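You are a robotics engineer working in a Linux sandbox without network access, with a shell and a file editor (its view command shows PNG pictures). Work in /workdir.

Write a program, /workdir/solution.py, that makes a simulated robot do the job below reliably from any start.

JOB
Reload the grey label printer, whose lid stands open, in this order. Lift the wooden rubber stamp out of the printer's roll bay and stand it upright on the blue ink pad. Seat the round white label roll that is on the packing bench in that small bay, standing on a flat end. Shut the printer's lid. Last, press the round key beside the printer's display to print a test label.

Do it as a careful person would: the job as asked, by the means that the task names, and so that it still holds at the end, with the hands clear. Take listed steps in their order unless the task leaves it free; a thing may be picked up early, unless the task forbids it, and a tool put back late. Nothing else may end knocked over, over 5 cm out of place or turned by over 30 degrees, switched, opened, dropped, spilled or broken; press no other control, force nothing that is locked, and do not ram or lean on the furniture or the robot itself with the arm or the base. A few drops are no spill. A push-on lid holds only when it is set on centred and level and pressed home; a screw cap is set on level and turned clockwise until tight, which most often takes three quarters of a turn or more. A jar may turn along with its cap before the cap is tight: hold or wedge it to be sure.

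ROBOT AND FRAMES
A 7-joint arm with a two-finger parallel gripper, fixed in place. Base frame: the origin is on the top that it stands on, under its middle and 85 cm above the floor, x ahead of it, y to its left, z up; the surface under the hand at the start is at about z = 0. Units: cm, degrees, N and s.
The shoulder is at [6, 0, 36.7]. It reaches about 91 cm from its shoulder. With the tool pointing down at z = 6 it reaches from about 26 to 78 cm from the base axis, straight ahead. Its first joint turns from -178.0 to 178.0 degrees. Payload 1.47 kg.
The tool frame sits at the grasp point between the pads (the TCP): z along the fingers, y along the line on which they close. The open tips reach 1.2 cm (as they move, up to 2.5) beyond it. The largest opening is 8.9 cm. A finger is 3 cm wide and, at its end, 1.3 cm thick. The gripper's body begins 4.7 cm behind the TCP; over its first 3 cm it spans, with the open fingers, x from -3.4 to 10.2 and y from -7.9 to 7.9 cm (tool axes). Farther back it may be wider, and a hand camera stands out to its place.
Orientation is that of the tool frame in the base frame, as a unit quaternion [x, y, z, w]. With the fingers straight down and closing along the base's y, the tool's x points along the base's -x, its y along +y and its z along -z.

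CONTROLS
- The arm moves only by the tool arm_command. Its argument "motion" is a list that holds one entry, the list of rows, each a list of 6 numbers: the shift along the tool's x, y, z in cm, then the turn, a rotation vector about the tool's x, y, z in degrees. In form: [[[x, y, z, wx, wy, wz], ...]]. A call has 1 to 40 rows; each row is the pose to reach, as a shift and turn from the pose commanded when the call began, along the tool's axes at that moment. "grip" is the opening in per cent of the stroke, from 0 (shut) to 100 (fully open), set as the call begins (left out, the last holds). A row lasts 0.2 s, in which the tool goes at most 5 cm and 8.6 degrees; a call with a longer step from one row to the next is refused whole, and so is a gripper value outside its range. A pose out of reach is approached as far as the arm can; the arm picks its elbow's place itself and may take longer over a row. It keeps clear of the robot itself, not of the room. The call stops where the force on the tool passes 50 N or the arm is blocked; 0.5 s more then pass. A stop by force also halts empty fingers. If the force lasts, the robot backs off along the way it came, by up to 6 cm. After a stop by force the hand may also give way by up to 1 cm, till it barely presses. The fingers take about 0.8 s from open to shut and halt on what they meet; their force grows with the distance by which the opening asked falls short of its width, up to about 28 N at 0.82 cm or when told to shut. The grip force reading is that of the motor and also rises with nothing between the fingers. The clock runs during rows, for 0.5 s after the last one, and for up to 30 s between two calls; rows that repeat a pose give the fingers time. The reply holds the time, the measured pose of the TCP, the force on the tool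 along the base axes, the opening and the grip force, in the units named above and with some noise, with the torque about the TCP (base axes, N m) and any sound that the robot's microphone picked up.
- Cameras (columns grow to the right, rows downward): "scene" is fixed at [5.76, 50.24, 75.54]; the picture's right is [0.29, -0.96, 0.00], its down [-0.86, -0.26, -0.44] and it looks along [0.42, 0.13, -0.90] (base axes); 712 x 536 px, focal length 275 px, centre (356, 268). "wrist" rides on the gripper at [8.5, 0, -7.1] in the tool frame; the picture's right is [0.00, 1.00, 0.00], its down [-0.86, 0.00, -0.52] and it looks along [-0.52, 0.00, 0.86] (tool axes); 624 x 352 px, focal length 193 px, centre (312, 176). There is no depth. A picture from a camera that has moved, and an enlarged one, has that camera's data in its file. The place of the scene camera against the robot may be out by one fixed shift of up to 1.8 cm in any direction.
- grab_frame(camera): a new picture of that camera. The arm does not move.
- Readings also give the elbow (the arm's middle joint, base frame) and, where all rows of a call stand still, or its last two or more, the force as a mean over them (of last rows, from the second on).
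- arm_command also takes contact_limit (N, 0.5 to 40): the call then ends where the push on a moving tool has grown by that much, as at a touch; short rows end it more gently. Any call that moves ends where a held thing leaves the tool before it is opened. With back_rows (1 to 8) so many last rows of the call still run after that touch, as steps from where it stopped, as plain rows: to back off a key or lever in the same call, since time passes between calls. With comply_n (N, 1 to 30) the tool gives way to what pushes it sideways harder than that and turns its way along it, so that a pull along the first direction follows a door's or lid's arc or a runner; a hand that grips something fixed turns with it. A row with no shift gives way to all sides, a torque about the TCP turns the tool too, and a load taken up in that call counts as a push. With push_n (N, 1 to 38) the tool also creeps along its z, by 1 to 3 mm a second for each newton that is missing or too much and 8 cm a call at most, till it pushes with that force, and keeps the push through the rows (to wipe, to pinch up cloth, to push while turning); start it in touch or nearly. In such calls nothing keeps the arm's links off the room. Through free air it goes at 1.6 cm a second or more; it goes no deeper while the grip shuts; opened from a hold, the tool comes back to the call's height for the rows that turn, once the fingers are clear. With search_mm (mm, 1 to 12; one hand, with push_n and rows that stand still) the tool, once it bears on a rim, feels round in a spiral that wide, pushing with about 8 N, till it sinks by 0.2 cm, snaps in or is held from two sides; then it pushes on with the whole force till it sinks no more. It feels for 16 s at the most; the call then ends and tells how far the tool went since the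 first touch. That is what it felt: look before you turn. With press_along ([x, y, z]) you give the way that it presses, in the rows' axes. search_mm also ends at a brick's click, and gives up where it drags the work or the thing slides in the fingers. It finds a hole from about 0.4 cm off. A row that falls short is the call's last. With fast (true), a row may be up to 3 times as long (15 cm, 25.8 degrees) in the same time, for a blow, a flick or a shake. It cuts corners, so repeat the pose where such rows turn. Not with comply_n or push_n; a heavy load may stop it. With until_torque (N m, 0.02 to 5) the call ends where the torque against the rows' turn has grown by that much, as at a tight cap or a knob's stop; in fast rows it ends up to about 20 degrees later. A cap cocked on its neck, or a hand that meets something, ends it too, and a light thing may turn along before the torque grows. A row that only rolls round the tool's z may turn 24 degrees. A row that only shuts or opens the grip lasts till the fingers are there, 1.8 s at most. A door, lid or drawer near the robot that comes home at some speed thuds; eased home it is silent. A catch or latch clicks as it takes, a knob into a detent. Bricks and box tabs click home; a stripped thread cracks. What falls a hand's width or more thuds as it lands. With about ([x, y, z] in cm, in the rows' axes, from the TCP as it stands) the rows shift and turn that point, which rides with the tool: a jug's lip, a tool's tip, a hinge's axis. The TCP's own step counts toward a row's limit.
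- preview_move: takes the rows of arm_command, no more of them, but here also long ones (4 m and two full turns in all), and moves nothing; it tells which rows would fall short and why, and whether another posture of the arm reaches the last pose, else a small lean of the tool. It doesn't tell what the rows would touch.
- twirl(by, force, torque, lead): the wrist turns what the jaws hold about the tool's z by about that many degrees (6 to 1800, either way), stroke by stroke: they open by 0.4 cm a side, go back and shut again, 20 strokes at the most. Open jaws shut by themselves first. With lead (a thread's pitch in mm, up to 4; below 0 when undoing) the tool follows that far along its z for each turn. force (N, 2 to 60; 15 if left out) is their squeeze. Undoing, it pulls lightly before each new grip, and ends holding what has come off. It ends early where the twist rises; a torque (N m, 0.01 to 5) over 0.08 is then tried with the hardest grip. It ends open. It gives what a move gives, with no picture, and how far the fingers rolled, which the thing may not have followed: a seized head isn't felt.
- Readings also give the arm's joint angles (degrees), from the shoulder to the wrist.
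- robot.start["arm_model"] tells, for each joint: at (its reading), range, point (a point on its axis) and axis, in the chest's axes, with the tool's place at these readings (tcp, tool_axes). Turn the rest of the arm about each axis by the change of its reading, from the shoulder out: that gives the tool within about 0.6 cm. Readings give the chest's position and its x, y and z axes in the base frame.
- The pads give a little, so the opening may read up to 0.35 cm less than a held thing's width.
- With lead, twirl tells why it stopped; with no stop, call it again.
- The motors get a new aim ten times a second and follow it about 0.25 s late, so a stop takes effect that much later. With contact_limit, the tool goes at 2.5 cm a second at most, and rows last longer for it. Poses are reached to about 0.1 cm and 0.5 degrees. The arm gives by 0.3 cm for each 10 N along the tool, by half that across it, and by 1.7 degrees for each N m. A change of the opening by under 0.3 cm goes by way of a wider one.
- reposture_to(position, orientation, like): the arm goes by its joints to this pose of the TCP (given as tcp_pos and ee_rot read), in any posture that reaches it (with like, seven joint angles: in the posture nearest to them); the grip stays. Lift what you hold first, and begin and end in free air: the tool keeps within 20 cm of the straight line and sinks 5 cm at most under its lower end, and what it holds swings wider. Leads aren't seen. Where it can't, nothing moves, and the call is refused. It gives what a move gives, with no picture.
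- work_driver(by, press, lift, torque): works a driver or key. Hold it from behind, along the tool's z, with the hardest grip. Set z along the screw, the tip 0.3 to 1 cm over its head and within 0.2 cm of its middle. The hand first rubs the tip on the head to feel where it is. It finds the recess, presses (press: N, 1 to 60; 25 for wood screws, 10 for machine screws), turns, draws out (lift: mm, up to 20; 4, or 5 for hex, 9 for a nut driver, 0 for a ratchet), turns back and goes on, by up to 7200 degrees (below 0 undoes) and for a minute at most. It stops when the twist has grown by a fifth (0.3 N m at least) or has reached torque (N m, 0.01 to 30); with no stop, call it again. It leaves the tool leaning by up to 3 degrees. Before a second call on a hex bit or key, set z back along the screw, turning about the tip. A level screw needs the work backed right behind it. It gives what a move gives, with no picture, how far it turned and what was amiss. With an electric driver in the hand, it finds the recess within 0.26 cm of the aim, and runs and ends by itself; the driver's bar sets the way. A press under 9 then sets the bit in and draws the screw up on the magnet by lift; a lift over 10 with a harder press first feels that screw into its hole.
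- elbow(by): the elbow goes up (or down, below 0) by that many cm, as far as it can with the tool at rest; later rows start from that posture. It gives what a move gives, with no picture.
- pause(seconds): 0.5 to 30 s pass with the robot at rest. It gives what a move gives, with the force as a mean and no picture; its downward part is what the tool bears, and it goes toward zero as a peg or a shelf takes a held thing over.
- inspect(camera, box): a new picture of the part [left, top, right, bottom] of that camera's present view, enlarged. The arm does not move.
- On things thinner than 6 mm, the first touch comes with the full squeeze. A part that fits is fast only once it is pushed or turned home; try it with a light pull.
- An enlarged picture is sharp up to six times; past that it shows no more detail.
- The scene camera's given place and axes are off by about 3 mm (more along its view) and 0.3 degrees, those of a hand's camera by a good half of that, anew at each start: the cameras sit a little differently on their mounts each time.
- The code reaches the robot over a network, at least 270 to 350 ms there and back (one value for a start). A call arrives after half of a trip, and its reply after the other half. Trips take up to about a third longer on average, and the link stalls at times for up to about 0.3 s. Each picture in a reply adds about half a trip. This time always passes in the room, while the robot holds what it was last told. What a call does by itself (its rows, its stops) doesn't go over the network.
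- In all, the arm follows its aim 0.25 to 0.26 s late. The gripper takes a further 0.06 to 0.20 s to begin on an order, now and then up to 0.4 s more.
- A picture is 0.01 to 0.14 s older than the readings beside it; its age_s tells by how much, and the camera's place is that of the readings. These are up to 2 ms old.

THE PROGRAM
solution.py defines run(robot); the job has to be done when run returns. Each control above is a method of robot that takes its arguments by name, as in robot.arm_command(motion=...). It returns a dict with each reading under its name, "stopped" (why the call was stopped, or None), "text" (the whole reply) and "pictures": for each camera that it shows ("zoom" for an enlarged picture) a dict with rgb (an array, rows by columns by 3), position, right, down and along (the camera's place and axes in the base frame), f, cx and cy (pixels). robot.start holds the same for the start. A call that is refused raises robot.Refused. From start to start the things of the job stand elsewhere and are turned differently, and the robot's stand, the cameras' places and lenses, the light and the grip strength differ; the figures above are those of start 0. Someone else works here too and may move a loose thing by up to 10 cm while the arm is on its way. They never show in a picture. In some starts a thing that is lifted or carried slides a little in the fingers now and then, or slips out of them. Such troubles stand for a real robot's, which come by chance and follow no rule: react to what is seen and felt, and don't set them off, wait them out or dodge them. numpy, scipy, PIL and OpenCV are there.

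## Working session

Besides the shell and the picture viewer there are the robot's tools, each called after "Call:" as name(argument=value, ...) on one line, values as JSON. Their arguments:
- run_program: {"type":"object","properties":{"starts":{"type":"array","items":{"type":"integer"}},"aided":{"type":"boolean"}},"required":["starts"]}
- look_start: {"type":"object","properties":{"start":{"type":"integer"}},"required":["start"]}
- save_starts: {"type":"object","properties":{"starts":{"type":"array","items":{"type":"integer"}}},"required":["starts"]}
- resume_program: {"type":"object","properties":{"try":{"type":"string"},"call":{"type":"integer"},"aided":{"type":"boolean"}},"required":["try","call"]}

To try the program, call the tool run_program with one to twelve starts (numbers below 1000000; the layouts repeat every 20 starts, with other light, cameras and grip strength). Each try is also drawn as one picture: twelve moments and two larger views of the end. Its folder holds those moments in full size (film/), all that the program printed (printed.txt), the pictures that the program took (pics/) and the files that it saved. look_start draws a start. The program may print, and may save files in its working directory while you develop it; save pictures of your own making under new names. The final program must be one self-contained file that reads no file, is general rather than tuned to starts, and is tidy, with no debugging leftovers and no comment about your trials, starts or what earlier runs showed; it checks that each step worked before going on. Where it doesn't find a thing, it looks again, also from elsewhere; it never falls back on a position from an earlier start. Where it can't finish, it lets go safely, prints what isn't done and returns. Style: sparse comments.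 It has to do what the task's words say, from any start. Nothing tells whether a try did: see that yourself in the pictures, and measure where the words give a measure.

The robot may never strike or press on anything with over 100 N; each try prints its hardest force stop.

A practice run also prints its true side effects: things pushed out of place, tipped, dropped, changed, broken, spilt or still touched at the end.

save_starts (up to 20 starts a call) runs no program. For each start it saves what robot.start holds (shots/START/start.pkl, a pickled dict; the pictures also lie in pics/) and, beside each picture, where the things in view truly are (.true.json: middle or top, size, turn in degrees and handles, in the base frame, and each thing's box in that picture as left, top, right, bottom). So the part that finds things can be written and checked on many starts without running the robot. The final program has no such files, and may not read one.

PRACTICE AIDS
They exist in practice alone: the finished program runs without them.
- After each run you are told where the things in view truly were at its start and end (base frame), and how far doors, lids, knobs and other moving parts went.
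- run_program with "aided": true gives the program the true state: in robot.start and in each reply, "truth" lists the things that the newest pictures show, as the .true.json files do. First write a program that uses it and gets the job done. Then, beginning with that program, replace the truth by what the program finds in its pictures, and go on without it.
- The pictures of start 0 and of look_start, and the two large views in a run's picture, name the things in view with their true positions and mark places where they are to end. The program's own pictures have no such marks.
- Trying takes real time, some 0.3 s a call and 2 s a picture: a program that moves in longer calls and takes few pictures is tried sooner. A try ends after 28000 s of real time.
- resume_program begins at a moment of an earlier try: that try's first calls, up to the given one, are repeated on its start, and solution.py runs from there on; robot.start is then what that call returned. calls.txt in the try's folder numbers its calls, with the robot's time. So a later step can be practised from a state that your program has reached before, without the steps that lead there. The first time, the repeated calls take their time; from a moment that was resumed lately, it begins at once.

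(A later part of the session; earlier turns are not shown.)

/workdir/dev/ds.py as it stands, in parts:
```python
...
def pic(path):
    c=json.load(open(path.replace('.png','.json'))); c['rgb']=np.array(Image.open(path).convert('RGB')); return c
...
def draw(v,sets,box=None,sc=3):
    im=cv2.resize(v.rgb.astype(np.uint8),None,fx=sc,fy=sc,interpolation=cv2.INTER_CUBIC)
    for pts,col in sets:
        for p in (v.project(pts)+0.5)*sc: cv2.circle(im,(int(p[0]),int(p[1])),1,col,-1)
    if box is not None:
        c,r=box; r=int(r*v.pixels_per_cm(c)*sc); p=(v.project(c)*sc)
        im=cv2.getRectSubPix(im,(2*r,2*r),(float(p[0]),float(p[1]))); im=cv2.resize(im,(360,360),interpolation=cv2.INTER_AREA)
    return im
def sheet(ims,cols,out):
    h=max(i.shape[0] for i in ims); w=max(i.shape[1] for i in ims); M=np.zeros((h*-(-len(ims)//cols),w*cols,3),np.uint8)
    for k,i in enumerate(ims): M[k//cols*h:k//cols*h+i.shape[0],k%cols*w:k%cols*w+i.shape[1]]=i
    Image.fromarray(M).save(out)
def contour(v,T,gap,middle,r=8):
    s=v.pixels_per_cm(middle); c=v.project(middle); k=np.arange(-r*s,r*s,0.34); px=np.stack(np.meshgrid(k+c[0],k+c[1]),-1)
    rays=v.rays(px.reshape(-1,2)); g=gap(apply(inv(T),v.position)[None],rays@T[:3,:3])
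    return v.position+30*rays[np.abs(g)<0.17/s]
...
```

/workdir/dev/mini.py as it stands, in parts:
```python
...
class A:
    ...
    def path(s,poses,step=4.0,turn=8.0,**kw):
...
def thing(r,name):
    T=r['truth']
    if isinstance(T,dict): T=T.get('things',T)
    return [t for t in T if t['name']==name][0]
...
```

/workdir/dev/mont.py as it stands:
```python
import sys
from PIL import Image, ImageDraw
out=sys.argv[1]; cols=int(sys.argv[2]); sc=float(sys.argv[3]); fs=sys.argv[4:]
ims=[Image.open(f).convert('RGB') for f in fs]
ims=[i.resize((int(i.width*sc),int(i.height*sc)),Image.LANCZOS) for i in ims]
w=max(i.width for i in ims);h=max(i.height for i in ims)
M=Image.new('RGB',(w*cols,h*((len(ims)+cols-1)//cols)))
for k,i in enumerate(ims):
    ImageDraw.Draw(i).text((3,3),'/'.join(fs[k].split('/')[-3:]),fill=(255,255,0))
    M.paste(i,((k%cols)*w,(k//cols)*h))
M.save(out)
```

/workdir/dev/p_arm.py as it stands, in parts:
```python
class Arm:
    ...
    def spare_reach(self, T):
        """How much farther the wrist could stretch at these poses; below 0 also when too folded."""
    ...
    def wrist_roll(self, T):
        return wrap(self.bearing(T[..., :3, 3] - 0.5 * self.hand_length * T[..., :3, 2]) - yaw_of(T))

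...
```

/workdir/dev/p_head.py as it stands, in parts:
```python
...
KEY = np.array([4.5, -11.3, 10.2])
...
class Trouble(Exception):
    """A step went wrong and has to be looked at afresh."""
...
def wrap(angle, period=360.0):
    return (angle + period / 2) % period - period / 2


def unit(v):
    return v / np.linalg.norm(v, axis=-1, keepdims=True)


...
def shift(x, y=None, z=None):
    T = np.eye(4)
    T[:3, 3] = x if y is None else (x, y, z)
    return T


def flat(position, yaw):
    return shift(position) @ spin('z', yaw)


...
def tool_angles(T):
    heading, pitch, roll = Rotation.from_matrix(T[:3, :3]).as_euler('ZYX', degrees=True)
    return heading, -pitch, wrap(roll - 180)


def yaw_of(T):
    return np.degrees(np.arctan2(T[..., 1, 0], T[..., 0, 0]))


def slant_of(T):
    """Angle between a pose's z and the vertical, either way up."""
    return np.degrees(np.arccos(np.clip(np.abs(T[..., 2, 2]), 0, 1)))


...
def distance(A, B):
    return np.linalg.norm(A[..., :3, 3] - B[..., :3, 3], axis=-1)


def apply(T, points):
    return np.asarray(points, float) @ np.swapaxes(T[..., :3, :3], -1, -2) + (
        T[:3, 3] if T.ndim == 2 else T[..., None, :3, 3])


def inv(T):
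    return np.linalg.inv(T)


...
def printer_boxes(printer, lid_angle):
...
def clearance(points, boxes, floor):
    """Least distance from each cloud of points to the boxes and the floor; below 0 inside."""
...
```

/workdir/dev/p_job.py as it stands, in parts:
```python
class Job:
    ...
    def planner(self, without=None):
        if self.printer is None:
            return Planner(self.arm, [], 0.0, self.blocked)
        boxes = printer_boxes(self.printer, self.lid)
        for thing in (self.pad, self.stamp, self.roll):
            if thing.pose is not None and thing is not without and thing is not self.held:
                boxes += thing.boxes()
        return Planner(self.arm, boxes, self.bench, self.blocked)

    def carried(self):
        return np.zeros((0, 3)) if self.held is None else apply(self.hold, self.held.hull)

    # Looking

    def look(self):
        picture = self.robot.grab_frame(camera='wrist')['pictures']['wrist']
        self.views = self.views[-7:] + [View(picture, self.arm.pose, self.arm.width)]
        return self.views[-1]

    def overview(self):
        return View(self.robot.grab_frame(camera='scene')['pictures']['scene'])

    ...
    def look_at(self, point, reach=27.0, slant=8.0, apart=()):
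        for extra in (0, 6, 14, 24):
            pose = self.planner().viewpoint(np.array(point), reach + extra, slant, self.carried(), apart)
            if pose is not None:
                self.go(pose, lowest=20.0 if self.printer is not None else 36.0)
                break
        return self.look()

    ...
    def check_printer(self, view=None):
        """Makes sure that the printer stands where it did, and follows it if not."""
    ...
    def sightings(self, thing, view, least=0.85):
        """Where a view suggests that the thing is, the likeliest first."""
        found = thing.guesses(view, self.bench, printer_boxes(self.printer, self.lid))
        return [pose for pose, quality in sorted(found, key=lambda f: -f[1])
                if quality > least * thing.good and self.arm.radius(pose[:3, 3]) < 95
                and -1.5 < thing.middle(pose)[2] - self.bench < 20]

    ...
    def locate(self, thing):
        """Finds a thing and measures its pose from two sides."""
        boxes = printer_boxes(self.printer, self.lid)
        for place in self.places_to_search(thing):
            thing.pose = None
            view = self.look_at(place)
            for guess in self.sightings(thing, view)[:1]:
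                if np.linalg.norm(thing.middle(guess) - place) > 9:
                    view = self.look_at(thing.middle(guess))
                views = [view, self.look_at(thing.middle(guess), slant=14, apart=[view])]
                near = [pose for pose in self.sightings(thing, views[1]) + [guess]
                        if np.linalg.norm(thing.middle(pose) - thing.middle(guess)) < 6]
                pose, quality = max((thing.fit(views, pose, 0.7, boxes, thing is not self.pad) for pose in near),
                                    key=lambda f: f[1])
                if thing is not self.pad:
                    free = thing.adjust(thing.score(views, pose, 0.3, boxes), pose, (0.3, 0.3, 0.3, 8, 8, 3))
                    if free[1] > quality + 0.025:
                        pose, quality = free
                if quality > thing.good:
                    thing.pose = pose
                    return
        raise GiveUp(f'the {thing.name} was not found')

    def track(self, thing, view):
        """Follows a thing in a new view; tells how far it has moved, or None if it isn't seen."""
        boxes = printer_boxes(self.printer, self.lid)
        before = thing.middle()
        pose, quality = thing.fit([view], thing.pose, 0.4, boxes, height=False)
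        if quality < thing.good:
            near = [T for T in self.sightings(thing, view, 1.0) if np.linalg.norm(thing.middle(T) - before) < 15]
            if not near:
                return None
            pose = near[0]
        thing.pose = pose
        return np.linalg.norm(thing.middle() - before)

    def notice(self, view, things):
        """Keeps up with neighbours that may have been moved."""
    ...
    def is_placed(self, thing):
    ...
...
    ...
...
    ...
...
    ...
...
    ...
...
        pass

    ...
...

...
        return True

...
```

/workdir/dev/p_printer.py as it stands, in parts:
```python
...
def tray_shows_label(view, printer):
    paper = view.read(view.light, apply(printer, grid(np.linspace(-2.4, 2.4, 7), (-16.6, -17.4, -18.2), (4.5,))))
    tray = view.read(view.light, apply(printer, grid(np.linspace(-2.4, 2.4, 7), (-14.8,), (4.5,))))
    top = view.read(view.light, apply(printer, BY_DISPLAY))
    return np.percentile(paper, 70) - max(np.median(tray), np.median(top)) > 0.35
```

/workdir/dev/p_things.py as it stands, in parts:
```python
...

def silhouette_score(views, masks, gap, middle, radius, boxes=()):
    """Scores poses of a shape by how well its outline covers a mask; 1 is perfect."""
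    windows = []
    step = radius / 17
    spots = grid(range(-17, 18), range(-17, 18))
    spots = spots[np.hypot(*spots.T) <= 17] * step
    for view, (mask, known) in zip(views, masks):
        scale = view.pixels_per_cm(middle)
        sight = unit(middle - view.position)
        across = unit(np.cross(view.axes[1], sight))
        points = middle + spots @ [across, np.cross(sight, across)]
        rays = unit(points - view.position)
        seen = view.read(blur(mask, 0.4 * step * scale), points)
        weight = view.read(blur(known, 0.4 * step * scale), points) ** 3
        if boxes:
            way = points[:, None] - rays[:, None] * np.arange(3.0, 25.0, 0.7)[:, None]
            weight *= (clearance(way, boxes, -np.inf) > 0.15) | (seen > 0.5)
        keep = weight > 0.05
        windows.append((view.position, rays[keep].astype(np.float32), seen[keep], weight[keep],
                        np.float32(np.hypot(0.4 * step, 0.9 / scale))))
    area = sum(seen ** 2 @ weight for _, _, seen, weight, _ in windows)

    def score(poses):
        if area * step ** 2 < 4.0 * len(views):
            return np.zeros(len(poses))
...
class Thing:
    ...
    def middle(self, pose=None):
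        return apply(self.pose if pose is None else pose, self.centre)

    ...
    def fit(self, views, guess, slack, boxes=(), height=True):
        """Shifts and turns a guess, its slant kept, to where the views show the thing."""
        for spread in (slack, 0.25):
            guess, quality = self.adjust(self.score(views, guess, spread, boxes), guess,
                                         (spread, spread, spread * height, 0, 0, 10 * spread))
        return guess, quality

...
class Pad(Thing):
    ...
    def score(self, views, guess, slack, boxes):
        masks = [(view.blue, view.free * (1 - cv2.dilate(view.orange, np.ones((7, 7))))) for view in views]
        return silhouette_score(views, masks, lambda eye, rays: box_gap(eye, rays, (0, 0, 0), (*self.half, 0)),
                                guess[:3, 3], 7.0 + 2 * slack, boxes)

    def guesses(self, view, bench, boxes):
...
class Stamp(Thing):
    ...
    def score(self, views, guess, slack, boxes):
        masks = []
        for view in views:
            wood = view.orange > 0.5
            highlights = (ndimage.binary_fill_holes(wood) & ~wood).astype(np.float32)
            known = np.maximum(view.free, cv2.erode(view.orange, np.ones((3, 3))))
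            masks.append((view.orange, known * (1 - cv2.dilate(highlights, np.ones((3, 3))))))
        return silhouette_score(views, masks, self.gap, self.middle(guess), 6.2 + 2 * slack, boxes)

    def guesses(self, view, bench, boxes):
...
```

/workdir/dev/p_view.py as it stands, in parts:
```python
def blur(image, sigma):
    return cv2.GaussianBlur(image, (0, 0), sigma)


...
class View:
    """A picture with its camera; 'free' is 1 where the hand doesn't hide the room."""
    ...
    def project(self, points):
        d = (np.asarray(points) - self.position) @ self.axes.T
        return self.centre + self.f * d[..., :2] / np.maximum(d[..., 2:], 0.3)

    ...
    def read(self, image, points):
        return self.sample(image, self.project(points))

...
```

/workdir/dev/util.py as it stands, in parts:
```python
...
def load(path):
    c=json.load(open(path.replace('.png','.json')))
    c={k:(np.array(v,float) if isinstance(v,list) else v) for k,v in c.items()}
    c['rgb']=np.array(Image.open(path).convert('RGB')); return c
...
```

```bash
                                                       for T in laid])))
            for poses, costs in options:
                other, first, _ = planner.transfer(thing, thing.pose, poses, costs)
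                if other < cost:
                    cost, grasp, self.rest = other, first, (poses, costs)
        if grasp is None:
            raise Trouble(f'no hold on the {thing.name} can be reached')
        return grasp

    def pick_up(self, thing):
        arm = self.arm
        grasp = self.choose_grasp(thing)
        slide = thing.slide if slant_of(thing.pose) < 20 else 0.0
        arm.grip(thing.opening)
        self.go(arm.within_reach(raised(backed(grasp, slide), 8), 0.3))
        before, view = thing.middle(), self.look()
        moved = self.track(thing, view)
        if moved is None or moved > 1.5:
            raise Trouble(f'the {thing.name} is no longer where it was')
        self.notice(view, [other for other in (self.pad, self.stamp, self.roll) if other is not thing])
        grasp = shift(thing.middle() - before) @ grasp
        approach = [raised(backed(grasp, slide), 4), backed(grasp, slide), grasp]
        if self.planner(thing).room(np.array(approach), hand_points(thing.opening)).min() < 0:
            raise Trouble(f'something has come too near the {thing.name}')
        if not arm.can_follow(approach):
            self.blocked.append(grasp)
            raise Trouble(f'the arm cannot take that hold on the {thing.name}')
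        arm.follow(approach[:1], step=2.0)
        arm.settle(approach[0])
        if arm.feel(approach[1:], 6) and distance(arm.pose, grasp) > 0.6:
            self.blocked.append(grasp)
            raise Trouble(f'the hand touched something on its way to the {thing.name}')
        moved = self.track(thing, self.look())
        if moved is not None and moved > 1.3:
            raise Trouble(f'the {thing.name} is not between the fingers')
        hold = inv(arm.pose) @ thing.pose
        arm.grip(0)
        if not thing.widths[0] < arm.width < thing.widths[1]:
            arm.grip(thing.opening)
            raise Trouble(f'the fingers missed the {thing.name}')
        self.held, self.hold = thing, shift(0, -thing.middle(hold)[1], 0) @ hold
        arm.follow([arm.within_reach(raised(arm.pose, 2), 0.3)], step=0.7)

    def choose_placement(self, thing):
        """The tool pose that stands the held thing at its goal, or else on the bench."""
        planner = self.planner(thing)
        for attempt in range(2):
            poses, costs = self.rest or self.goals(thing)
            poses_of_tool = poses @ inv(self.hold)
            costs = costs + turn_between(poses_of_tool, self.arm.pose) / 90
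            place = planner.placement(thing, self.hold[None], np.zeros(1), poses, costs)[2]
            if place is not None:
                return place
            rests = self.rests(thing, self.free_spot(thing))
            self.rest = (rests, np.zeros(len(rests)))
        raise Trouble(f'there is no place to set the {thing.name} down')

    def carry(self, goal):
        """Takes the held thing to a pose; into and out of the bay it passes left of the key."""
        arm, to_printer = self.arm, inv(self.printer)
        inside = [bool((np.abs(apply(to_printer @ T, self.held.middle(self.hold))[:2]) < 8).all())
                  for T in (arm.pose, goal)]
        under = arm.pose[2, 3] - min(apply(T, self.carried())[:, 2].min() - T[2, 3] + arm.pose[2, 3]
                                     for T in (arm.pose, goal))
        lowest = under + (DECK + 2.0 if any(inside) else 8.0)
        points = np.vstack([hand_points(arm.width), self.carried()])
        planner, roll = self.planner(), arm.reading['joint angles'][6]
        if inside[0] == inside[1]:
            path = planner.route(arm.pose, goal, points, lowest, roll)
        else:
            gate = (arm.pose if inside[0] else goal).copy()
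            gate[:3, 3] = apply(self.printer, (-1.5, -21, lowest))
            path = planner.route(arm.pose, gate, points, lowest, roll) + planner.route(gate, goal, points, lowest)
        arm.follow(path, step=3.0)

    def put_down(self, thing):
        arm = self.arm
        for _ in range(6):
            place = self.choose_placement(thing)
            seating = thing is self.roll and self.rest is None
            height = DECK - BAY_FLOOR + 2.0 if seating else 8.0
            self.carry(arm.within_reach(raised(place, height), 0.3))
            view = self.look()
            self.measure_hold(view)
            if seating:
                self.check_printer(view)
            else:
                self.notice(view, (self.stamp, self.roll))
                if self.rest is not None:
                    self.notice(view, (self.pad,))
                elif self.track(self.pad, view) is None:
                    self.locate(self.pad)
            place = self.choose_placement(thing)
            if distance(arm.pose, raised(place, height)) < 3.0 and turn_between(arm.pose, place) < 20:
                break
        else:
            raise Trouble(f'the place for the {thing.name} cannot be settled')
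        if not arm.can_follow([raised(place, 3), place]):
            self.blocked.append(place)
            raise Trouble(f'the arm cannot set the {thing.name} down that way')
        above = raised(place, height - 0.5 if seating else 3.0)
        arm.follow([above], step=2.0)
        arm.settle(above)
        touched = arm.feel([raised(place, 1.0)], 3.0) or arm.feel([raised(place, -1.3)], 2.0, step=0.25)
        view = self.look()
        self.measure_hold(view)
        standing, wanted = arm.pose @ self.hold, None
        lowest = apply(standing, thing.hull)[:, 2].min()
        support = self.bench + (0.0 if self.rest else BAY_FLOOR if seating else PAD_HEIGHT)
        if not touched or abs(lowest - support) > 1.3:
            self.blocked.append(place)
            raise Trouble(f'the {thing.name} did not come down where it should')
        arm.grip(thing.opening)
        thing.pose, self.held = standing, None
        self.withdraw(10.0)

    def withdraw(self, height):
        arm = self.arm
        arm.follow([arm.within_reach(raised(arm.pose, 3.0), 0.2)], step=1.0)
        arm.follow([arm.within_reach(raised(arm.pose, height - 3.0), 0.3)], step=2.5)

    def recover(self):
        """After a mishap: notes whether the hand has lost its load, and rises clear."""
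        self.arm.reading = self.robot.pause(seconds=1.0)
        if self.held is not None:
            self.held.pose = self.arm.pose @ self.hold
            if self.arm.width < self.held.widths[0]:
                self.held.pose = raised(self.held.pose, self.bench + 6 - self.held.middle()[2])
                self.held = None
        if self.printer is None or self.arm.pose[2, 3] < self.bench + 25:
            self.withdraw(7.0)

    def persist(self, step, times):
        """Repeats a step until it reports success, recovering from each mishap."""
        for _ in range(times):
            try:
                if step():
                    return
            except (Trouble, self.robot.Refused) as trouble:
                print('Trying again:', trouble)
                try:
                    self.recover()
                except Trouble:
                    pass
        raise GiveUp('the step failed too often')

    def bring(self, thing):
        """One round of getting a thing to its goal; tells whether it is there."""
        if self.held is None:
            self.locate(thing)
            if thing is self.stamp and (self.pad.pose is None or self.in_view_of_pad()):
                if self.pad.pose is None or self.track(self.pad, self.views[-1]) is None:
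                    self.locate(self.pad)
                    self.notice(self.views[-1], (self.roll,))
            if self.is_placed(thing):
                return True
            self.pick_up(thing)
        self.put_down(self.held)
        return False

    def in_view_of_pad(self):
        return distance(self.stamp.pose, self.pad.pose) < 12

    # Lid and key

    def press(self, point, force, depth):
        """Touches a point on the printer from above; tells how far over it the fingers stopped."""
        arm = self.arm
        pose = self.planner().poke(apply(self.printer, point))
        if pose is None:
            raise Trouble('the fingers cannot reach the printer from above')
        self.go(raised(pose, 5.0))
        self.check_printer_from_here()
        arm.follow([raised(pose, 1.5)], step=2.0)
        arm.settle(raised(pose, 1.5))
        touched = arm.feel([raised(pose, -depth)], force, step=0.15)
        height = arm.pose[2, 3] - pose[2, 3]
        self.withdraw(7.0)
        return height if touched else None

    def check_printer_from_here(self):
        pass

    def shut_lid(self):
        arm = self.arm
        arm.grip(0)
        if self.lid:
            self.check_printer(self.views[-1])
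            stroke = self.planner().lid_stroke(self.printer)
            if stroke is None:
                raise GiveUp('the back of the lid is out of reach')
            self.go(stroke[0], lowest=28.0)
            arm.settle(stroke[0], within=0.3)
            if arm.feel(stroke[1:2], 4):
                self.blocked.append(stroke[1])
                raise Trouble('the fingers did not get behind the lid')
            arm.feel(stroke[2:], 14)
            self.withdraw(8.0)
        self.lid = LID_OPEN
        view = self.look_at(apply(self.printer, (0, -6, DECK)), 26)
        printer, quality = fit_printer([view], self.printer, 0.5, SHUT_EDGES)
        if not lid_looks_shut(view, printer if quality > 0.45 else self.printer):
            raise Trouble('the lid is still open')
        self.lid = 0.0
        self.check_printer(view)
        height = self.press((0, -4.0, HINGE[2] + LID_BACK), 8.0, 1.0)
        if height is None or abs(height) > 0.7:
            raise Trouble('the lid does not lie flat')
        return True

    def label_is_out(self):
        view = self.look_at(apply(self.printer, (0, -15, 7)), 24, above=-1)
        return tray_shows_label(view, self.printer)

    def press_key(self):
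        self.check_printer()
        self.arm.sounds.clear()
        self.press(KEY, 5.0, 1.0)
        return True

    def let_go(self):
        if self.held is not None:
            self.arm.feel([raised(self.arm.pose, self.bench - self.arm.pose[2, 3])], 3.0)
            self.arm.grip(self.held.opening)
            self.held = None
            self.withdraw(12.0)

    def run(self):
        steps = [('stand the stamp on the ink pad', lambda: self.bring(self.stamp), 14),
                 ('seat the roll in the bay', lambda: self.bring(self.roll), 14),
                 ('shut the lid', self.shut_lid, 4),
                 ('press the key', self.press_key, 3)]
        try:
            self.persist(lambda: self.find_printer() or True, 2)
            while steps:
                self.persist(*steps[0][1:])
                steps.pop(0)
            print('Done.')
        except GiveUp as reason:
            print(f'Stopped, as {reason}. Not done:', '; '.join(step[0] for step in steps))
            self.let_go()


def run(robot):
    Job(robot).run()
E
cat > /tmp/a.py <<'E'
exec(open('/workdir/dev/ds.py').read())
class R: Refused=Exception
for n in range(20):
    r=R(); r.start=pickle.load(open(f'shots/{n}/start.pkl','rb')); j=Job(r); tr=truth0(n); j.printer=P=printer0(n)
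    j.pad.pose=flat(tr['ink pad']['top'],tr['ink pad']['yaw']); j.roll.pose=flat(np.array(tr['label roll']['centre'])-[0,0,3.2],0); j.stamp.pose=raised(P,1.2)
    j.views=[view(f'shots/{n}/pics/000_scene.png')]
    def d(T): 
        if T is None: return '-'
        h,t,l=tool_angles(T); return f'h{wrap(h-yaw_of(P)):.0f} t{t:.0f} j{j.arm.wrist_roll(T):.0f} s{j.arm.spare_reach(T):.1f}'
    t=time.time(); c,g,p=j.planner(j.stamp).transfer(j.stamp,j.stamp.pose,*j.goals(j.stamp)); o=f'{n} r{j.arm.radius(j.pad.pose[:3,3]):.0f} stamp {c:.1f} [{d(g)}]>[{d(p)}]'
    g=j.choose_grasp(j.stamp)
    if j.rest: o+=f' REST {apply(inv(P),j.rest[0][0,:3,3])[:2].round()} {j.rest[1].min():.1f} [{d(g)}]'
    o+=f' {time.time()-t:.1f}s'; j.stamp.pose=j.pad.pose; t=time.time()
    c,g,p=j.planner(j.roll).transfer(j.roll,j.roll.pose,*j.goals(j.roll)); o+=f' | roll {c:.1f} [{d(g)}]>[{d(p)}] {time.time()-t:.1f}s'
    if n in (0,1,3,7,9,18): t=time.time(); s=j.planner().lid_stroke(P); o+=f'\n     lid {d(s[1])} {apply(inv(P)@s[1],(0,0,2.44))} {time.time()-t:.1f}s'
    print(o)
E
python /tmp/a.py
```

```text
0 r74 stamp 0.9 [h60 t15 j-20 s17.4]>[h-9 t15 j16 s4.6] 2.4s | roll 1.2 [h-5 t-0 j0 s22.2]>[h-50 t-0 j91 s11.4] 2.9s
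     lid h90 t12 j-41 s3.7 [-0.  16.  20.3] 3.1s
1 r67 stamp 0.5 [h-70 t-0 j115 s8.1]>[h-56 t-0 j68 s5.6] 1.9s | roll 1.2 [h5 t-0 j-3 s4.6]>[h-50 t-0 j95 s8.0] 2.3s
     lid h90 t24 j-39 s3.3 [-0.  17.  20.3] 2.6s
2 r72 stamp 0.8 [h40 t8 j1 s14.7]>[h-47 t8 j48 s2.9] 2.1s | roll 1.2 [h5 t-0 j3 s20.4]>[h-50 t-0 j91 s11.4] 2.9s
3 r68 stamp 0.4 [h-70 t-0 j116 s8.8]>[h-30 t-0 j39 s4.7] 2.4s | roll 1.2 [h10 t-0 j-5 s15.8]>[h-50 t-0 j96 s8.7] 3.1s
     lid h90 t24 j-38 s3.9 [ 0.  17.  20.3] 2.8s
4 r74 stamp 1.1 [h120 t15 j-78 s9.4]>[h-33 t15 j42 s3.2] 2.0s | roll 1.2 [h5 t-0 j2 s11.7]>[h-50 t-0 j95 s8.0] 3.1s
5 r58 stamp 0.5 [h-70 t-0 j111 s11.5]>[h64 t-0 j-70 s13.8] 2.5s | roll 1.2 [h-15 t-0 j3 s19.1]>[h-50 t-0 j91 s11.4] 2.9s
6 r74 stamp 0.9 [h90 t15 j-51 s15.4]>[h-39 t15 j39 s2.8] 2.0s | roll 1.2 [h15 t-0 j1 s8.1]>[h-50 t-0 j91 s11.4] 2.6s
7 r82 stamp 5.1 [h160 t30 j156 s14.4]>[h-46 t30 j-6 s0.8] 6.3s | roll 2.1 [h-80 t8 j1 s1.8]>[h-90 t8 j44 s18.3] 2.6s
     lid h0 t-0 j-31 s11.1 [ 0.  15.  20.3] 2.9s
8 r66 stamp 0.4 [h-70 t-0 j111 s11.5]>[h-31 t-0 j42 s6.5] 1.8s | roll 1.2 [h-5 t-0 j4 s12.6]>[h-50 t-0 j91 s11.4] 2.7s
9 r57 stamp 0.4 [h-70 t-0 j116 s8.8]>[h22 t-0 j-15 s15.1] 1.7s | roll 1.2 [h0 t-0 j2 s8.0]>[h-50 t-0 j96 s8.7] 2.4s
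     lid h90 t24 j-38 s3.9 [ 0.  17.  20.3] 3.9s
10 r82 stamp 3.6 [h90 t30 j-45 s20.1]>[h9 t30 j-1 s2.0] 2.6s | roll 1.3 [h10 t-0 j1 s23.0]>[h-50 t-0 j100 s12.1] 3.0s
11 r60 stamp 0.5 [h-70 t-0 j116 s8.8]>[h86 t-0 j-67 s12.1] 1.8s | roll 1.2 [h0 t-0 j-4 s14.9]>[h-50 t-0 j96 s8.7] 2.5s
12 r79 stamp 3.2 [h120 t22 j-161 s17.3]>[h-62 t22 j17 s0.8] 2.3s | roll 1.9 [h-70 t8 j-5 s4.0]>[h-90 t8 j53 s18.9] 2.4s
13 r68 stamp 0.4 [h-70 t-0 j115 s8.1]>[h-4 t-0 j4 s4.7] 1.8s | roll 1.2 [h-5 t-0 j-5 s22.0]>[h-50 t-0 j95 s8.0] 2.9s
14 r74 stamp 1.0 [h50 t15 j-4 s14.6]>[h51 t15 j-45 s2.8] 1.8s | roll 1.2 [h20 t-0 j-2 s20.8]>[h-50 t-0 j96 s8.7] 2.5s
15 r82 stamp 5.1 [h50 t30 j-106 s22.8]>[h-64 t30 j1 s0.3] 4.9s | roll 2.6 [h-70 t15 j-4 s2.7]>[h90 t15 j-140 s21.6] 1.6s
16 r74 stamp 1.3 [h40 t15 j10 s17.9]>[h49 t15 j-46 s2.2] 1.7s | roll 1.3 [h10 t-0 j4 s16.1]>[h-50 t-0 j100 s12.1] 2.4s
17 r76 stamp 2.3 [h140 t15 j-102 s10.1]>[h-29 t15 j35 s0.8] 1.7s | roll 1.2 [h5 t-0 j-2 s14.9]>[h-50 t-0 j91 s11.4] 2.3s
18 r83 stamp 4.6 [h110 t30 j-71 s17.9]>[h3 t30 j-1 s0.7] 9.1s | roll 1.2 [h-5 t-0 j-4 s19.0]>[h-50 t-0 j96 s14.0] 2.8s
     lid h90 t12 j-37 s5.7 [ 0.  16.  20.3] 3.7s
19 r83 stamp 5.0 [h150 t30 j-111 s3.2]>[h-1 t30 j9 s0.8] 9.7s | roll 1.2 [h5 t-0 j-4 s14.7]>[h-50 t-0 j95 s8.0] 2.4s
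```

```bash
cd /workdir; python - <<'E'
s=open('dev/p_things.py').read()
s=s.replace('''def silhouette_score(views, masks, gap, middle, radius, boxes=()):
    """Scores poses of a shape by how well its outline covers a mask; 1 is perfect."""''','''def silhouette_score(views, masks, gap, middle, radius, boxes, nearer):
    """Scores poses of a shape by how well its outline covers a mask; 1 is perfect.

    The boxes hide it where they are more than 'nearer' in front of its middle.
    """''')
s=s.replace("np.arange(3.0, 25.0, 0.7)","np.arange(nearer, 25.0, 0.7)")
s=s.replace("(clearance(way, boxes, -np.inf) > 0.15)","(clearance(way, boxes, -np.inf) > 0.3)")
s=s.replace("guess[:3, 3], 7.0 + 2 * slack, boxes)","guess[:3, 3], 7.0 + 2 * slack, boxes, -4.0)")
s=s.replace("6.2 + 2 * slack, boxes)","6.2 + 2 * slack, boxes, 3.0)")
s=s.replace("np.ones((7, 7))))) for view in views]","np.ones((5, 5))))) for view in views]")
open('dev/p_things.py','w').write(s)

s=open('dev/p_job.py').read()
s=s.replace('''    # Looking
''','''    def screens(self, thing):
        """The boxes that may hide a part of a thing."""
        boxes = printer_boxes(self.printer, self.lid)
        for other in (self.stamp, self.roll):
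            if other is not thing and other.pose is not None:
                boxes += other.boxes(self.arm.pose @ self.hold if other is self.held else None)
        return boxes

    # Looking
''')
s=s.replace("found = thing.guesses(view, self.bench, printer_boxes(self.printer, self.lid))","found = thing.guesses(view, self.bench, self.screens(thing))")
s=s.replace('''from two sides."""
        boxes = printer_boxes(self.printer, self.lid)
''','''from two sides."""
        boxes = printer_boxes(self.printer, self.lid) if self.held else self.screens(thing)
''')
s=s.replace('''        boxes = printer_boxes(self.printer, self.lid)
        before = thing.middle()
        pose, quality = thing.fit([view], thing.pose, 0.4, boxes, height=False)
''','''        before = thing.middle()
        pose, quality = thing.fit([view], thing.pose, 0.4, self.screens(thing), height=False)
''')
s=s.replace("standing, wanted = arm.pose @ self.hold, None","standing = arm.pose @ self.hold")
s=s.replace('''        under = arm.pose[2, 3] - min(apply(T, self.carried())[:, 2].min() - T[2, 3] + arm.pose[2, 3]
                                     for T in (arm.pose, goal))
''','''        under = max(T[2, 3] - apply(T, self.carried())[:, 2].min() for T in (arm.pose, goal))
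''')
a=s.index("    def bring(self, thing):"); b=s.index("    # Lid and key")
s=s[:a]+'''    def bring(self, thing):
        """One round of getting a thing to its goal; tells whether it is there."""
        if self.held is None:
            if self.pad.pose is None:
                self.locate(self.pad)
                self.notice(self.views[-1], (self.roll,))
            self.locate(thing)
            view = self.views[-1]
            if distance(thing.pose, self.printer) < 12:
                self.check_printer(view)
            elif thing is self.stamp and distance(thing.pose, self.pad.pose) < 12:
                if self.track(self.pad, view) is None:
                    self.locate(self.pad)
            if self.is_placed(thing):
                return True
            self.pick_up(thing)
        self.put_down(thing)
        return False

'''+s[b:]
s=s.replace("        self.check_printer_from_here()\n","")
s=s.replace('''    def check_printer_from_here(self):
        pass

''','')
a=s.index("    def label_is_out(self):"); b=s.index("    def let_go")
s=s[:a]+'''    def press_key(self):
        self.check_printer(self.look())
        self.press(KEY, 5.0, 1.0)
        views = []
        for _ in range(2):
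            views.append(self.look_at(apply(self.printer, (0, -17, 6)), 28, apart=views))
            if tray_shows_label(views[-1], self.printer):
                return True
        self.check_printer()
        raise Trouble('no label came out')

'''+s[b:]
open('dev/p_job.py','w').write(s)
E
cat > dev/t_log.py <<'E'


# ---- dev only ----
import pickle, time, traceback
np.set_printoptions(suppress=True, precision=2, linewidth=200)
class Spy:
    def __init__(s, robot):
        s.r=robot; s.start=robot.start; s.Refused=robot.Refused; s.t={}; s.f=open('dev.log','w'); s.pics=[]; s.job=None; s.note(robot.start); s.stack=[]
    def log(s,*a):
        print(f"{s.job.arm.reading['clock']:6.1f}",*a,file=s.f,flush=True)
    def note(s,r):
        for t in r.get('truth') or []:
            k=t['name']+('*' if t['name']=='ink pad' and 'top' not in t else '')
            held=s.job and s.job.held and s.job.held.name in k
            if k in s.t and k in ('ink pad','label roll','print key','rubber stamp') and not held:
                c=lambda t:np.array(t.get('centre',t.get('top')))
                if np.linalg.norm(c(t)-c(s.t[k]))>0.6: s.log('MOVED',k,c(s.t[k]),'->',c(t),s.t[k].get('yaw'),t.get('yaw'),t.get('tilt'))
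            s.t[k]=t
    def __getattr__(s,name):
        def call(**k):
            r=getattr(s.r,name)(**k); s.note(r)
            if name=='grab_frame': s.pics.append(dict(camera=k['camera'],position=np.array(r['pictures'][k['camera']]['position']),hand=s.job.arm.pose,width=s.job.arm.width,truth=dict(s.t),stack=list(s.stack),held=s.job.held and s.job.held.name,hold=s.job.hold,clock=s.job.arm.reading['clock'],printer=s.job.printer,lid=s.job.lid))
            if r.get('heard') or (r.get('stopped') and 'as much' not in r['stopped']): s.log('  EVENT',r['clock'],r.get('heard'),(r.get('stopped') or '')[:110],s.rel(r['tcp_pos']),'w',r['gripper_width'])
            if name=='preview_move' and str(r.get('would fall short','')).startswith('row'): s.log('  PREVIEW',str(r['would fall short'])[:200])
            return r
        return call
    def rel(s,p):
        return np.round(p if s.job.printer is None else apply(inv(s.job.printer),p),1)
    def true_pose(s,thing):
        t=s.t.get({'stamp':'rubber stamp','roll':'label roll'}.get(thing.name,thing.name))
        return t
    def off(s,thing,pose):
        t=s.true_pose(thing)
        if pose is None: return 'None'
        o=f'at {s.rel(thing.middle(pose))} slant {slant_of(pose):.0f}'
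        if t is None: return o
        c=apply(pose,(0,0,{'stamp':3.9,'roll':3.2}.get(thing.name,0)))
        o+=f" err {c-t.get('centre',t.get('top'))} true tilt {t.get('tilt')}"
        if thing.name!='roll': o+=f" dyaw {wrap(yaw_of(pose)-t['yaw'],180):.0f}"
        return o
def spy_on(spy, job):
    def tell(T):
        if T is None: return '-'
        h,t,l=tool_angles(T); return f'{spy.rel(T[:3,3])} h{wrap(h-yaw_of(job.printer)):.0f} t{t:.0f} l{l:.0f} j{job.arm.wrist_roll(T):.0f} s{job.arm.spare_reach(T):.1f}'
    def wrapit(name, say):
        f=getattr(job,name)
        def g(*a,**k):
            spy.stack.append(name); t=time.process_time()
            try: r=f(*a,**k)
            except Exception as e:
                if len(spy.stack)==1 or not getattr(e,'told',0): spy.log('!!',name,type(e).__name__,e); e.told=1
                raise
            finally: spy.stack.pop()
            spy.log(name,say(r,*a),f'({time.process_time()-t:.1f}s)'); return r
        setattr(job,name,g)
    def pr(*a):
        t=spy.t.get('print key')
        return f"{job.printer[:3,3]} yaw {yaw_of(job.printer):.1f} "+(f"key err {job.printer[:3,:3].T@(apply(job.printer,KEY)-t['handles'][0])}" if t else '')
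    wrapit('find_printer',pr); wrapit('check_printer',pr)
    wrapit('locate',lambda r,t:f'{t.name} {spy.off(t,t.pose)} q{t.q:.2f}')
    wrapit('track',lambda r,t,v:f'{t.name} moved {r and round(r,2)} {spy.off(t,t.pose)} q{t.q:.2f}')
    wrapit('measure_hold',lambda r,v:f'{r} {spy.off(job.held,job.arm.pose@job.hold)} w{job.arm.width}')
    wrapit('choose_grasp',lambda r,t:f'{tell(r)} rest {job.rest and spy.rel(job.rest[0][0,:3,3])}')
    wrapit('choose_placement',lambda r,t:f'{tell(r)} rest {job.rest is not None}')
    wrapit('pick_up',lambda r,t:f'w{job.arm.width}'); wrapit('put_down',lambda r,t:''); wrapit('press',lambda r,*a:r); wrapit('shut_lid',lambda r:r); wrapit('press_key',lambda r:r)
    for th in (job.pad,job.stamp,job.roll):
        def mk(th,f):
            def g(*a,**k):
                r=f(*a,**k); th.q=r[1]; return r
            return g
        th.q=0; th.adjust=mk(th,th.adjust)
def run(robot):
    spy=Spy(robot); job=Job(spy); spy.job=job; spy_on(spy,job)
    try: (globals().get('dev_main') or Job.run)(job)
    except Exception: print(traceback.format_exc()[-700:]); spy.log(traceback.format_exc())
    spy.log('END'); pickle.dump(spy.pics,open('pics.pkl','wb'))
E
cat > dev/mk.sh <<'E'
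#!/bin/bash
cd /workdir/dev; cat p_head.py p_view.py p_printer.py p_things.py p_arm.py p_plan.py p_job.py "$@" > ../solution.py; python -m pyflakes ../solution.py 2>/dev/null | head; python -c "compile(open('../solution.py').read(),'s','exec')"; wc -l ../solution.py
E
chmod +x dev/mk.sh; dev/mk.sh t_log.py
```

```text
1455 ../solution.py
```

Call:
run_program(starts=[19], aided=true)

```text
start 19: the program ran to its end; ended at 318 s after 109 calls; force stops 0; side effects: none; picture: runs/008_start19/film.png
truly, at the start (base frame, cm): rubber stamp middle [6.5, 64.2, 5.1], turned 45.0 degrees; ink pad top [56.8, 65.1, 1.4], turned -106.0 degrees; label roll middle [46.2, 40.9, 3.2], turned -71.0 degrees; printer roll bay top [6.5, 64.2, 1.2], turned 45.0 degrees; printer lid middle [0.1, 70.6, 16.1], turned to 110.0 degrees (shut 0.0, open 110.0); print key middle [17.7, 59.4, 10.0], slid to -0.0 (shut 0.0, open 0.2)
truly, at the end (base frame, cm): rubber stamp middle [6.5, 64.2, 5.1], turned 45.0 degrees; ink pad top [56.8, 65.1, 1.4], turned -106.0 degrees; label roll middle [46.2, 40.9, 3.2], turned -71.0 degrees; printer roll bay top [6.5, 64.2, 1.2], turned 45.0 degrees; printer lid middle [0.1, 70.6, 16.1], turned to 110.0 degrees (shut 0.0, open 110.0); print key middle [17.7, 59.4, 10.0], slid to -0.0 (shut 0.0, open 0.2); emergency stop button middle [-31.8, 21.9, 13.0], slid to 0.0 (shut 0.0, open 1.2); start button middle [-25.8, 26.5, 10.8], slid to -0.0 (shut 0.0, open 0.4); direction switch middle [-29.8, 32.7, 11.4], turned to 0.0 degrees (shut 0.0, open 70.0); main switch middle [-41.4, 31.5, 11.3], turned to 90.0 degrees (shut 0.0, open 90.0); stop button middle [-21.9, 30.4, 10.8], slid to -0.0 (shut 0.0, open 0.4);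 reset button middle [-18.0, 34.3, 10.8], slid to -0.0 (shut 0.0, open 0.4); end barrier switch middle [-22.8, 39.7, 11.4], turned to 0.0 degrees (shut 0.0, open 70.0); roller return button middle [-12.7, 39.6, 10.8], slid to -0.0 (shut 0.0, open 0.4); speed dial middle [-15.0, 47.5, 11.4], turned to 60.0 degrees (shut 0.0, open 120.0); roller outfeed button middle [-8.5, 43.8, 10.8], slid to -0.0 (shut 0.0, open 0.4)
truly, parts that move: printer lid turns from 0 (shut) to 110 (open) degrees: 110 at the start, 110 to 110 on the way, 110 at the end; print key slides from 0 (shut) to 2 (open) mm: -0 at the start, -0 to -0 on the way, -0 at the end; roller outfeed button slides from 0 (shut) to 4 (open) mm: -0 at the start, -0 to -0 on the way, -0 at the end; speed dial turns from 0 (shut) to 120 (open) degrees: 60 at the start, 60 to 60 on the way, 60 at the end; roller return button slides from 0 (shut) to 4 (open) mm: -0 at the start, -0 to -0 on the way, -0 at the end; scale power key slides from 0 (shut) to 2 (open) mm: -0 at the start, -0 to -0 on the way, -0 at the end; tare key slides from 0 (shut) to 2 (open) mm: -0 at the start, -0 to -0 on the way, -0 at the end; reset button slides from 0 (shut) to 4 (open) mm: -0 at the start, -0 to -0 on the way, -0 at the end
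Trying again: the stamp is no longer where it was
Trying again: the stamp is no longer where it was
Trying again: the stamp is no longer where it was
Trying again: the stamp is no longer where it was
Trying again: the arm fell short of a pose
Trying again: the arm fell short of a pose
Trying again: the arm fell short of a pose
Trying again: the arm fell short of a pose
Trying again: the arm fell short of a pose
Trying again: the arm fell short of a pose
Trying again: the arm fell short of a pose
Trying again: the arm fell short of a pose
Trying again: the arm fell short of a pose
Trying again: the arm fell short of a pose
Stopped, as the step failed too often. Not done: stand the stamp on the ink pad; seat the roll in the bay; shut the lid; press the key
```

```bash
cd /workdir; head -40 runs/008_start19/dev.log | cut -c1-190; python dev/mont.py /tmp/m1.png 3 0.8 $(ls runs/008_start19/pics/*wrist.png | sed -n '2,10p')
```

```text
  32.8 find_printer [ 7.   64.15  0.11] yaw 45.1 key err [ 0.32 -0.36  0.11] (7.1s)
  42.8 locate ink pad at [ 35.7 -35.    1.4] slant 0 err [ 0.21 -0.31  0.11] true tilt None dyaw 0 q0.95 (2.2s)
  62.7 locate stamp at [-0.   0.2  4.5] slant 0 err [0.36 0.03 0.11] true tilt 0 dyaw 0 q0.98 (9.8s)
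  62.7 check_printer [ 7.   64.15  0.11] yaw 45.1 key err [ 0.32 -0.36  0.11] (0.1s)
  62.7 choose_grasp [ 0.5 -0.1  8.4] h150 t30 l0 j-112 s3.1 rest None (8.6s)
  80.9 track stamp moved None at [-0.   0.2  4.5] slant 0 err [0.36 0.03 0.11] true tilt 0 dyaw 0 q0.70 (0.9s)
  80.9 !! pick_up Trouble the stamp is no longer where it was
 102.2 locate stamp at [-0.1  0.6  4.2] slant 0 err [ 0.04  0.3  -0.2 ] true tilt 0 dyaw -1 q0.82 (6.4s)
 102.2 check_printer [ 7.   64.15  0.11] yaw 45.1 key err [ 0.32 -0.36  0.11] (0.1s)
 102.2 choose_grasp [0.4 0.3 8.1] h149 t30 l-0 j-110 s3.2 rest None (7.8s)
 117.0 track stamp moved None at [-0.1  0.6  4.2] slant 0 err [ 0.04  0.3  -0.2 ] true tilt 0 dyaw -1 q0.75 (0.7s)
 117.0 !! pick_up Trouble the stamp is no longer where it was
 130.5 locate stamp at [0.1 0.6 2.8] slant 8 err [ 0.2   0.41 -1.61] true tilt 0 dyaw 1 q0.81 (3.2s)
 130.5 check_printer [ 7.   64.15  0.11] yaw 45.1 key err [ 0.32 -0.36  0.11] (0.1s)
 130.5 choose_grasp [0.4 0.2 6.8] h-49 t-8 l0 j91 s7.7 rest [  3. -31.   0.] (9.2s)
 151.2 track stamp moved 2.0 at [-0.5  0.1  4.6] slant 0 err [ 0.09 -0.35  0.25] true tilt 0 dyaw -3 q0.84 (1.8s)
 151.2 !! pick_up Trouble the stamp is no longer where it was
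 175.7 locate stamp at [-0.6 -0.2  2.3] slant 0 err [ 0.27 -0.6  -2.13] true tilt 0 dyaw -1 q0.06 (7.1s)
 184.5 check_printer [ 7.   64.15  0.11] yaw 45.1 key err [ 0.32 -0.36  0.11] (1.4s)
 184.5 choose_grasp [-0.6 -0.2  6.3] h-51 t-0 l0 j95 s8.6 rest [  3. -31.   0.] (8.5s)
 197.0 track stamp moved 2.23 at [-1.5  1.8  2.3] slant 0 err [-1.83  0.15 -2.13] true tilt 0 dyaw -36 q0.84 (0.3s)
 197.0 !! pick_up Trouble the stamp is no longer where it was
 251.3 !! locate Trouble the arm fell short of a pose
 259.4 !! locate Trouble the arm fell short of a pose
 266.8 !! locate Trouble the arm fell short of a pose
 274.4 !! locate Trouble the arm fell short of a pose
 281.8 !! locate Trouble the arm fell short of a pose
 288.7 !! locate Trouble the arm fell short of a pose
 295.4 !! locate Trouble the arm fell short of a pose
 301.9 !! locate Trouble the arm fell short of a pose
 308.9 !! locate Trouble the arm fell short of a pose
 315.7 !! locate Trouble the arm fell short of a pose
 317.6 END
```

View /tmp/m1.png

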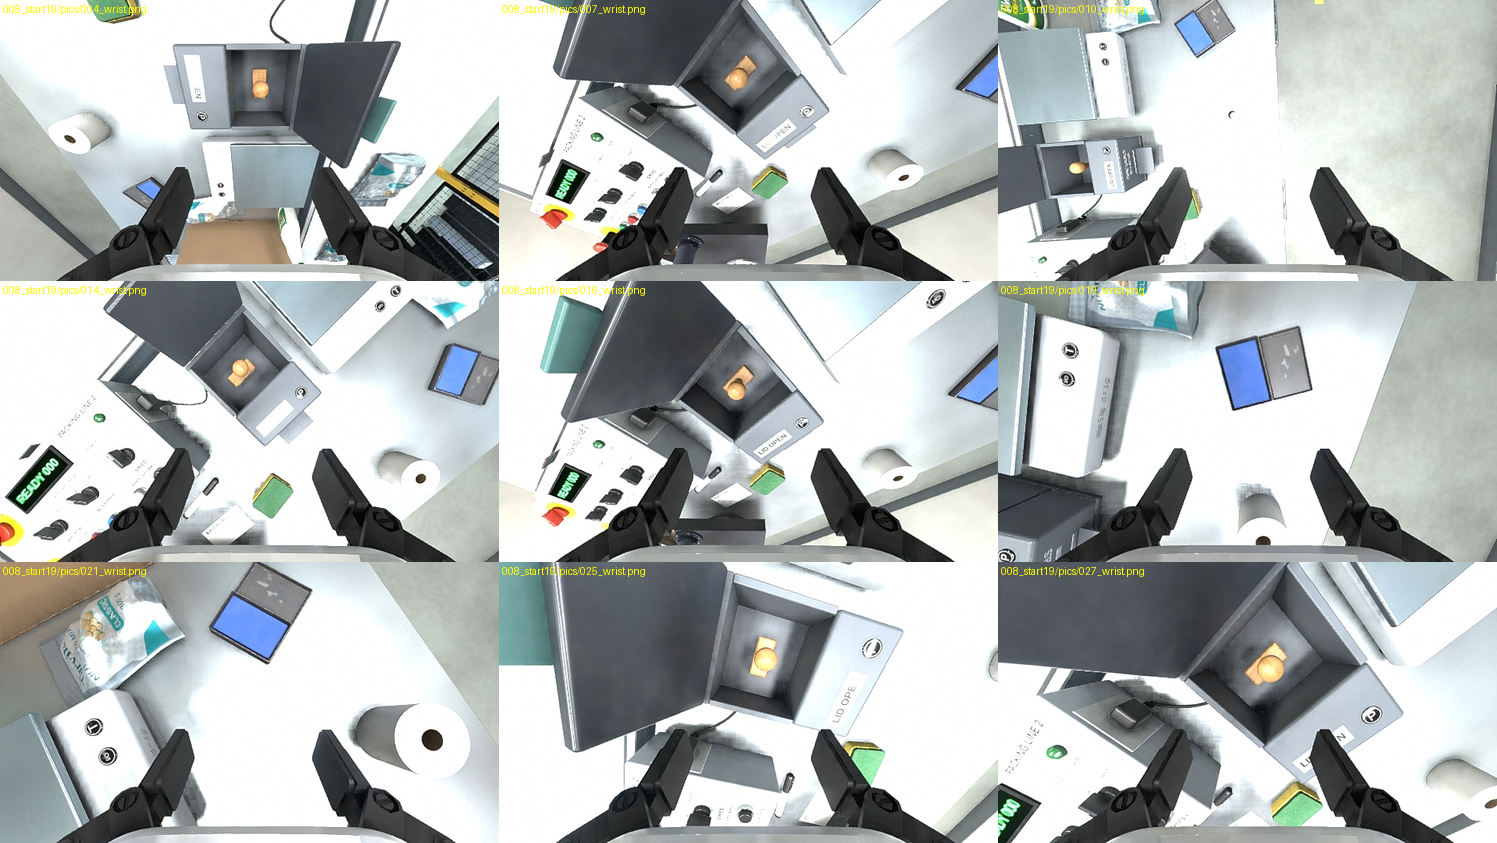

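```bash
cd /workdir; cat >> dev/ds.py <<'E'
def run_views(folder):
    """[(View, info)] of an aided/dev run"""
    infos=pickle.load(open(folder+'/pics.pkl','rb')); fs=[f for f in sorted(glob.glob(folder+'/pics/*.png')) if not os.path.basename(f).startswith('000')]
    assert len(fs)==len(infos),(len(fs),len(infos))
    for f,i in zip(fs,infos): i['file']=f
    return infos
def V(i):
    c=pic(i['file']); return View(c,i['hand'],i['width']) if i['camera']=='wrist' else View(c)
def true_stamp(i):
    t=i['truth']['rubber stamp']; c=np.array(t['centre'])
    if t['tilt']<1: return flat(c-[0,0,3.9],t['yaw'])
    z=unit(np.array(t['handles'][0])-c); x=flat((0,0,0),t['yaw'])[:3,0]; y=unit(np.cross(z,x)); T=shift(c-3.9*z); T[:3,:3]=np.stack([np.cross(y,z),y,z],1); return T
def masks(v,m,mid,r=7):
    old=v.rgb; v.rgb=np.dstack([m[0],m[1]*.5,v.blue])*255; im=draw(v,[],(mid,r),3); v.rgb=old; return im
E
cat > /tmp/a.py <<'E'
exec(open('/workdir/dev/ds.py').read())
I=run_views('runs/008_start19'); ims=[]; st=Stamp()
for k,i in enumerate(I):
    if i['camera']=='wrist' and ('pick_up' in i['stack'] or k in (9,12,13,16,17)):
        v=V(i); T=true_stamp(i); m=st.middle(T); print(k,i['stack'],i['clock'],v.rgb[tuple(v.project(apply(T,(2.4,0,1.9))).astype(int)[::-1])],(v.colour-np.log(blur(v.rgb,.6)+8))[0,0])
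        ims+=[draw(v,[(contour(v,T,st.gap,m),(0,255,0))],(m,7),3),masks(v,(v.orange,v.free),m)]
sheet(ims[:12],4,'/tmp/m1.png')
E
python /tmp/a.py
```

```text
9 ['locate'] 55.5 [252. 252. 209.] [ 0.06  0.   -0.04]
12 ['pick_up'] 80.9 [254. 204. 136.] [ 0.06  0.   -0.05]
13 ['locate'] 89.6 [253. 227. 148.] [ 0.06  0.   -0.04]
16 ['locate'] 102.2 [255. 203. 136.] [ 0.06  0.   -0.03]
17 ['pick_up'] 117.0 [255. 210. 141.] [ 0.06  0.   -0.05]
20 ['pick_up'] 151.2 [255. 255. 215.] [ 0.06  0.   -0.03]
28 ['pick_up'] 197.0 [255. 255. 204.] [ 0.05  0.   -0.03]
```

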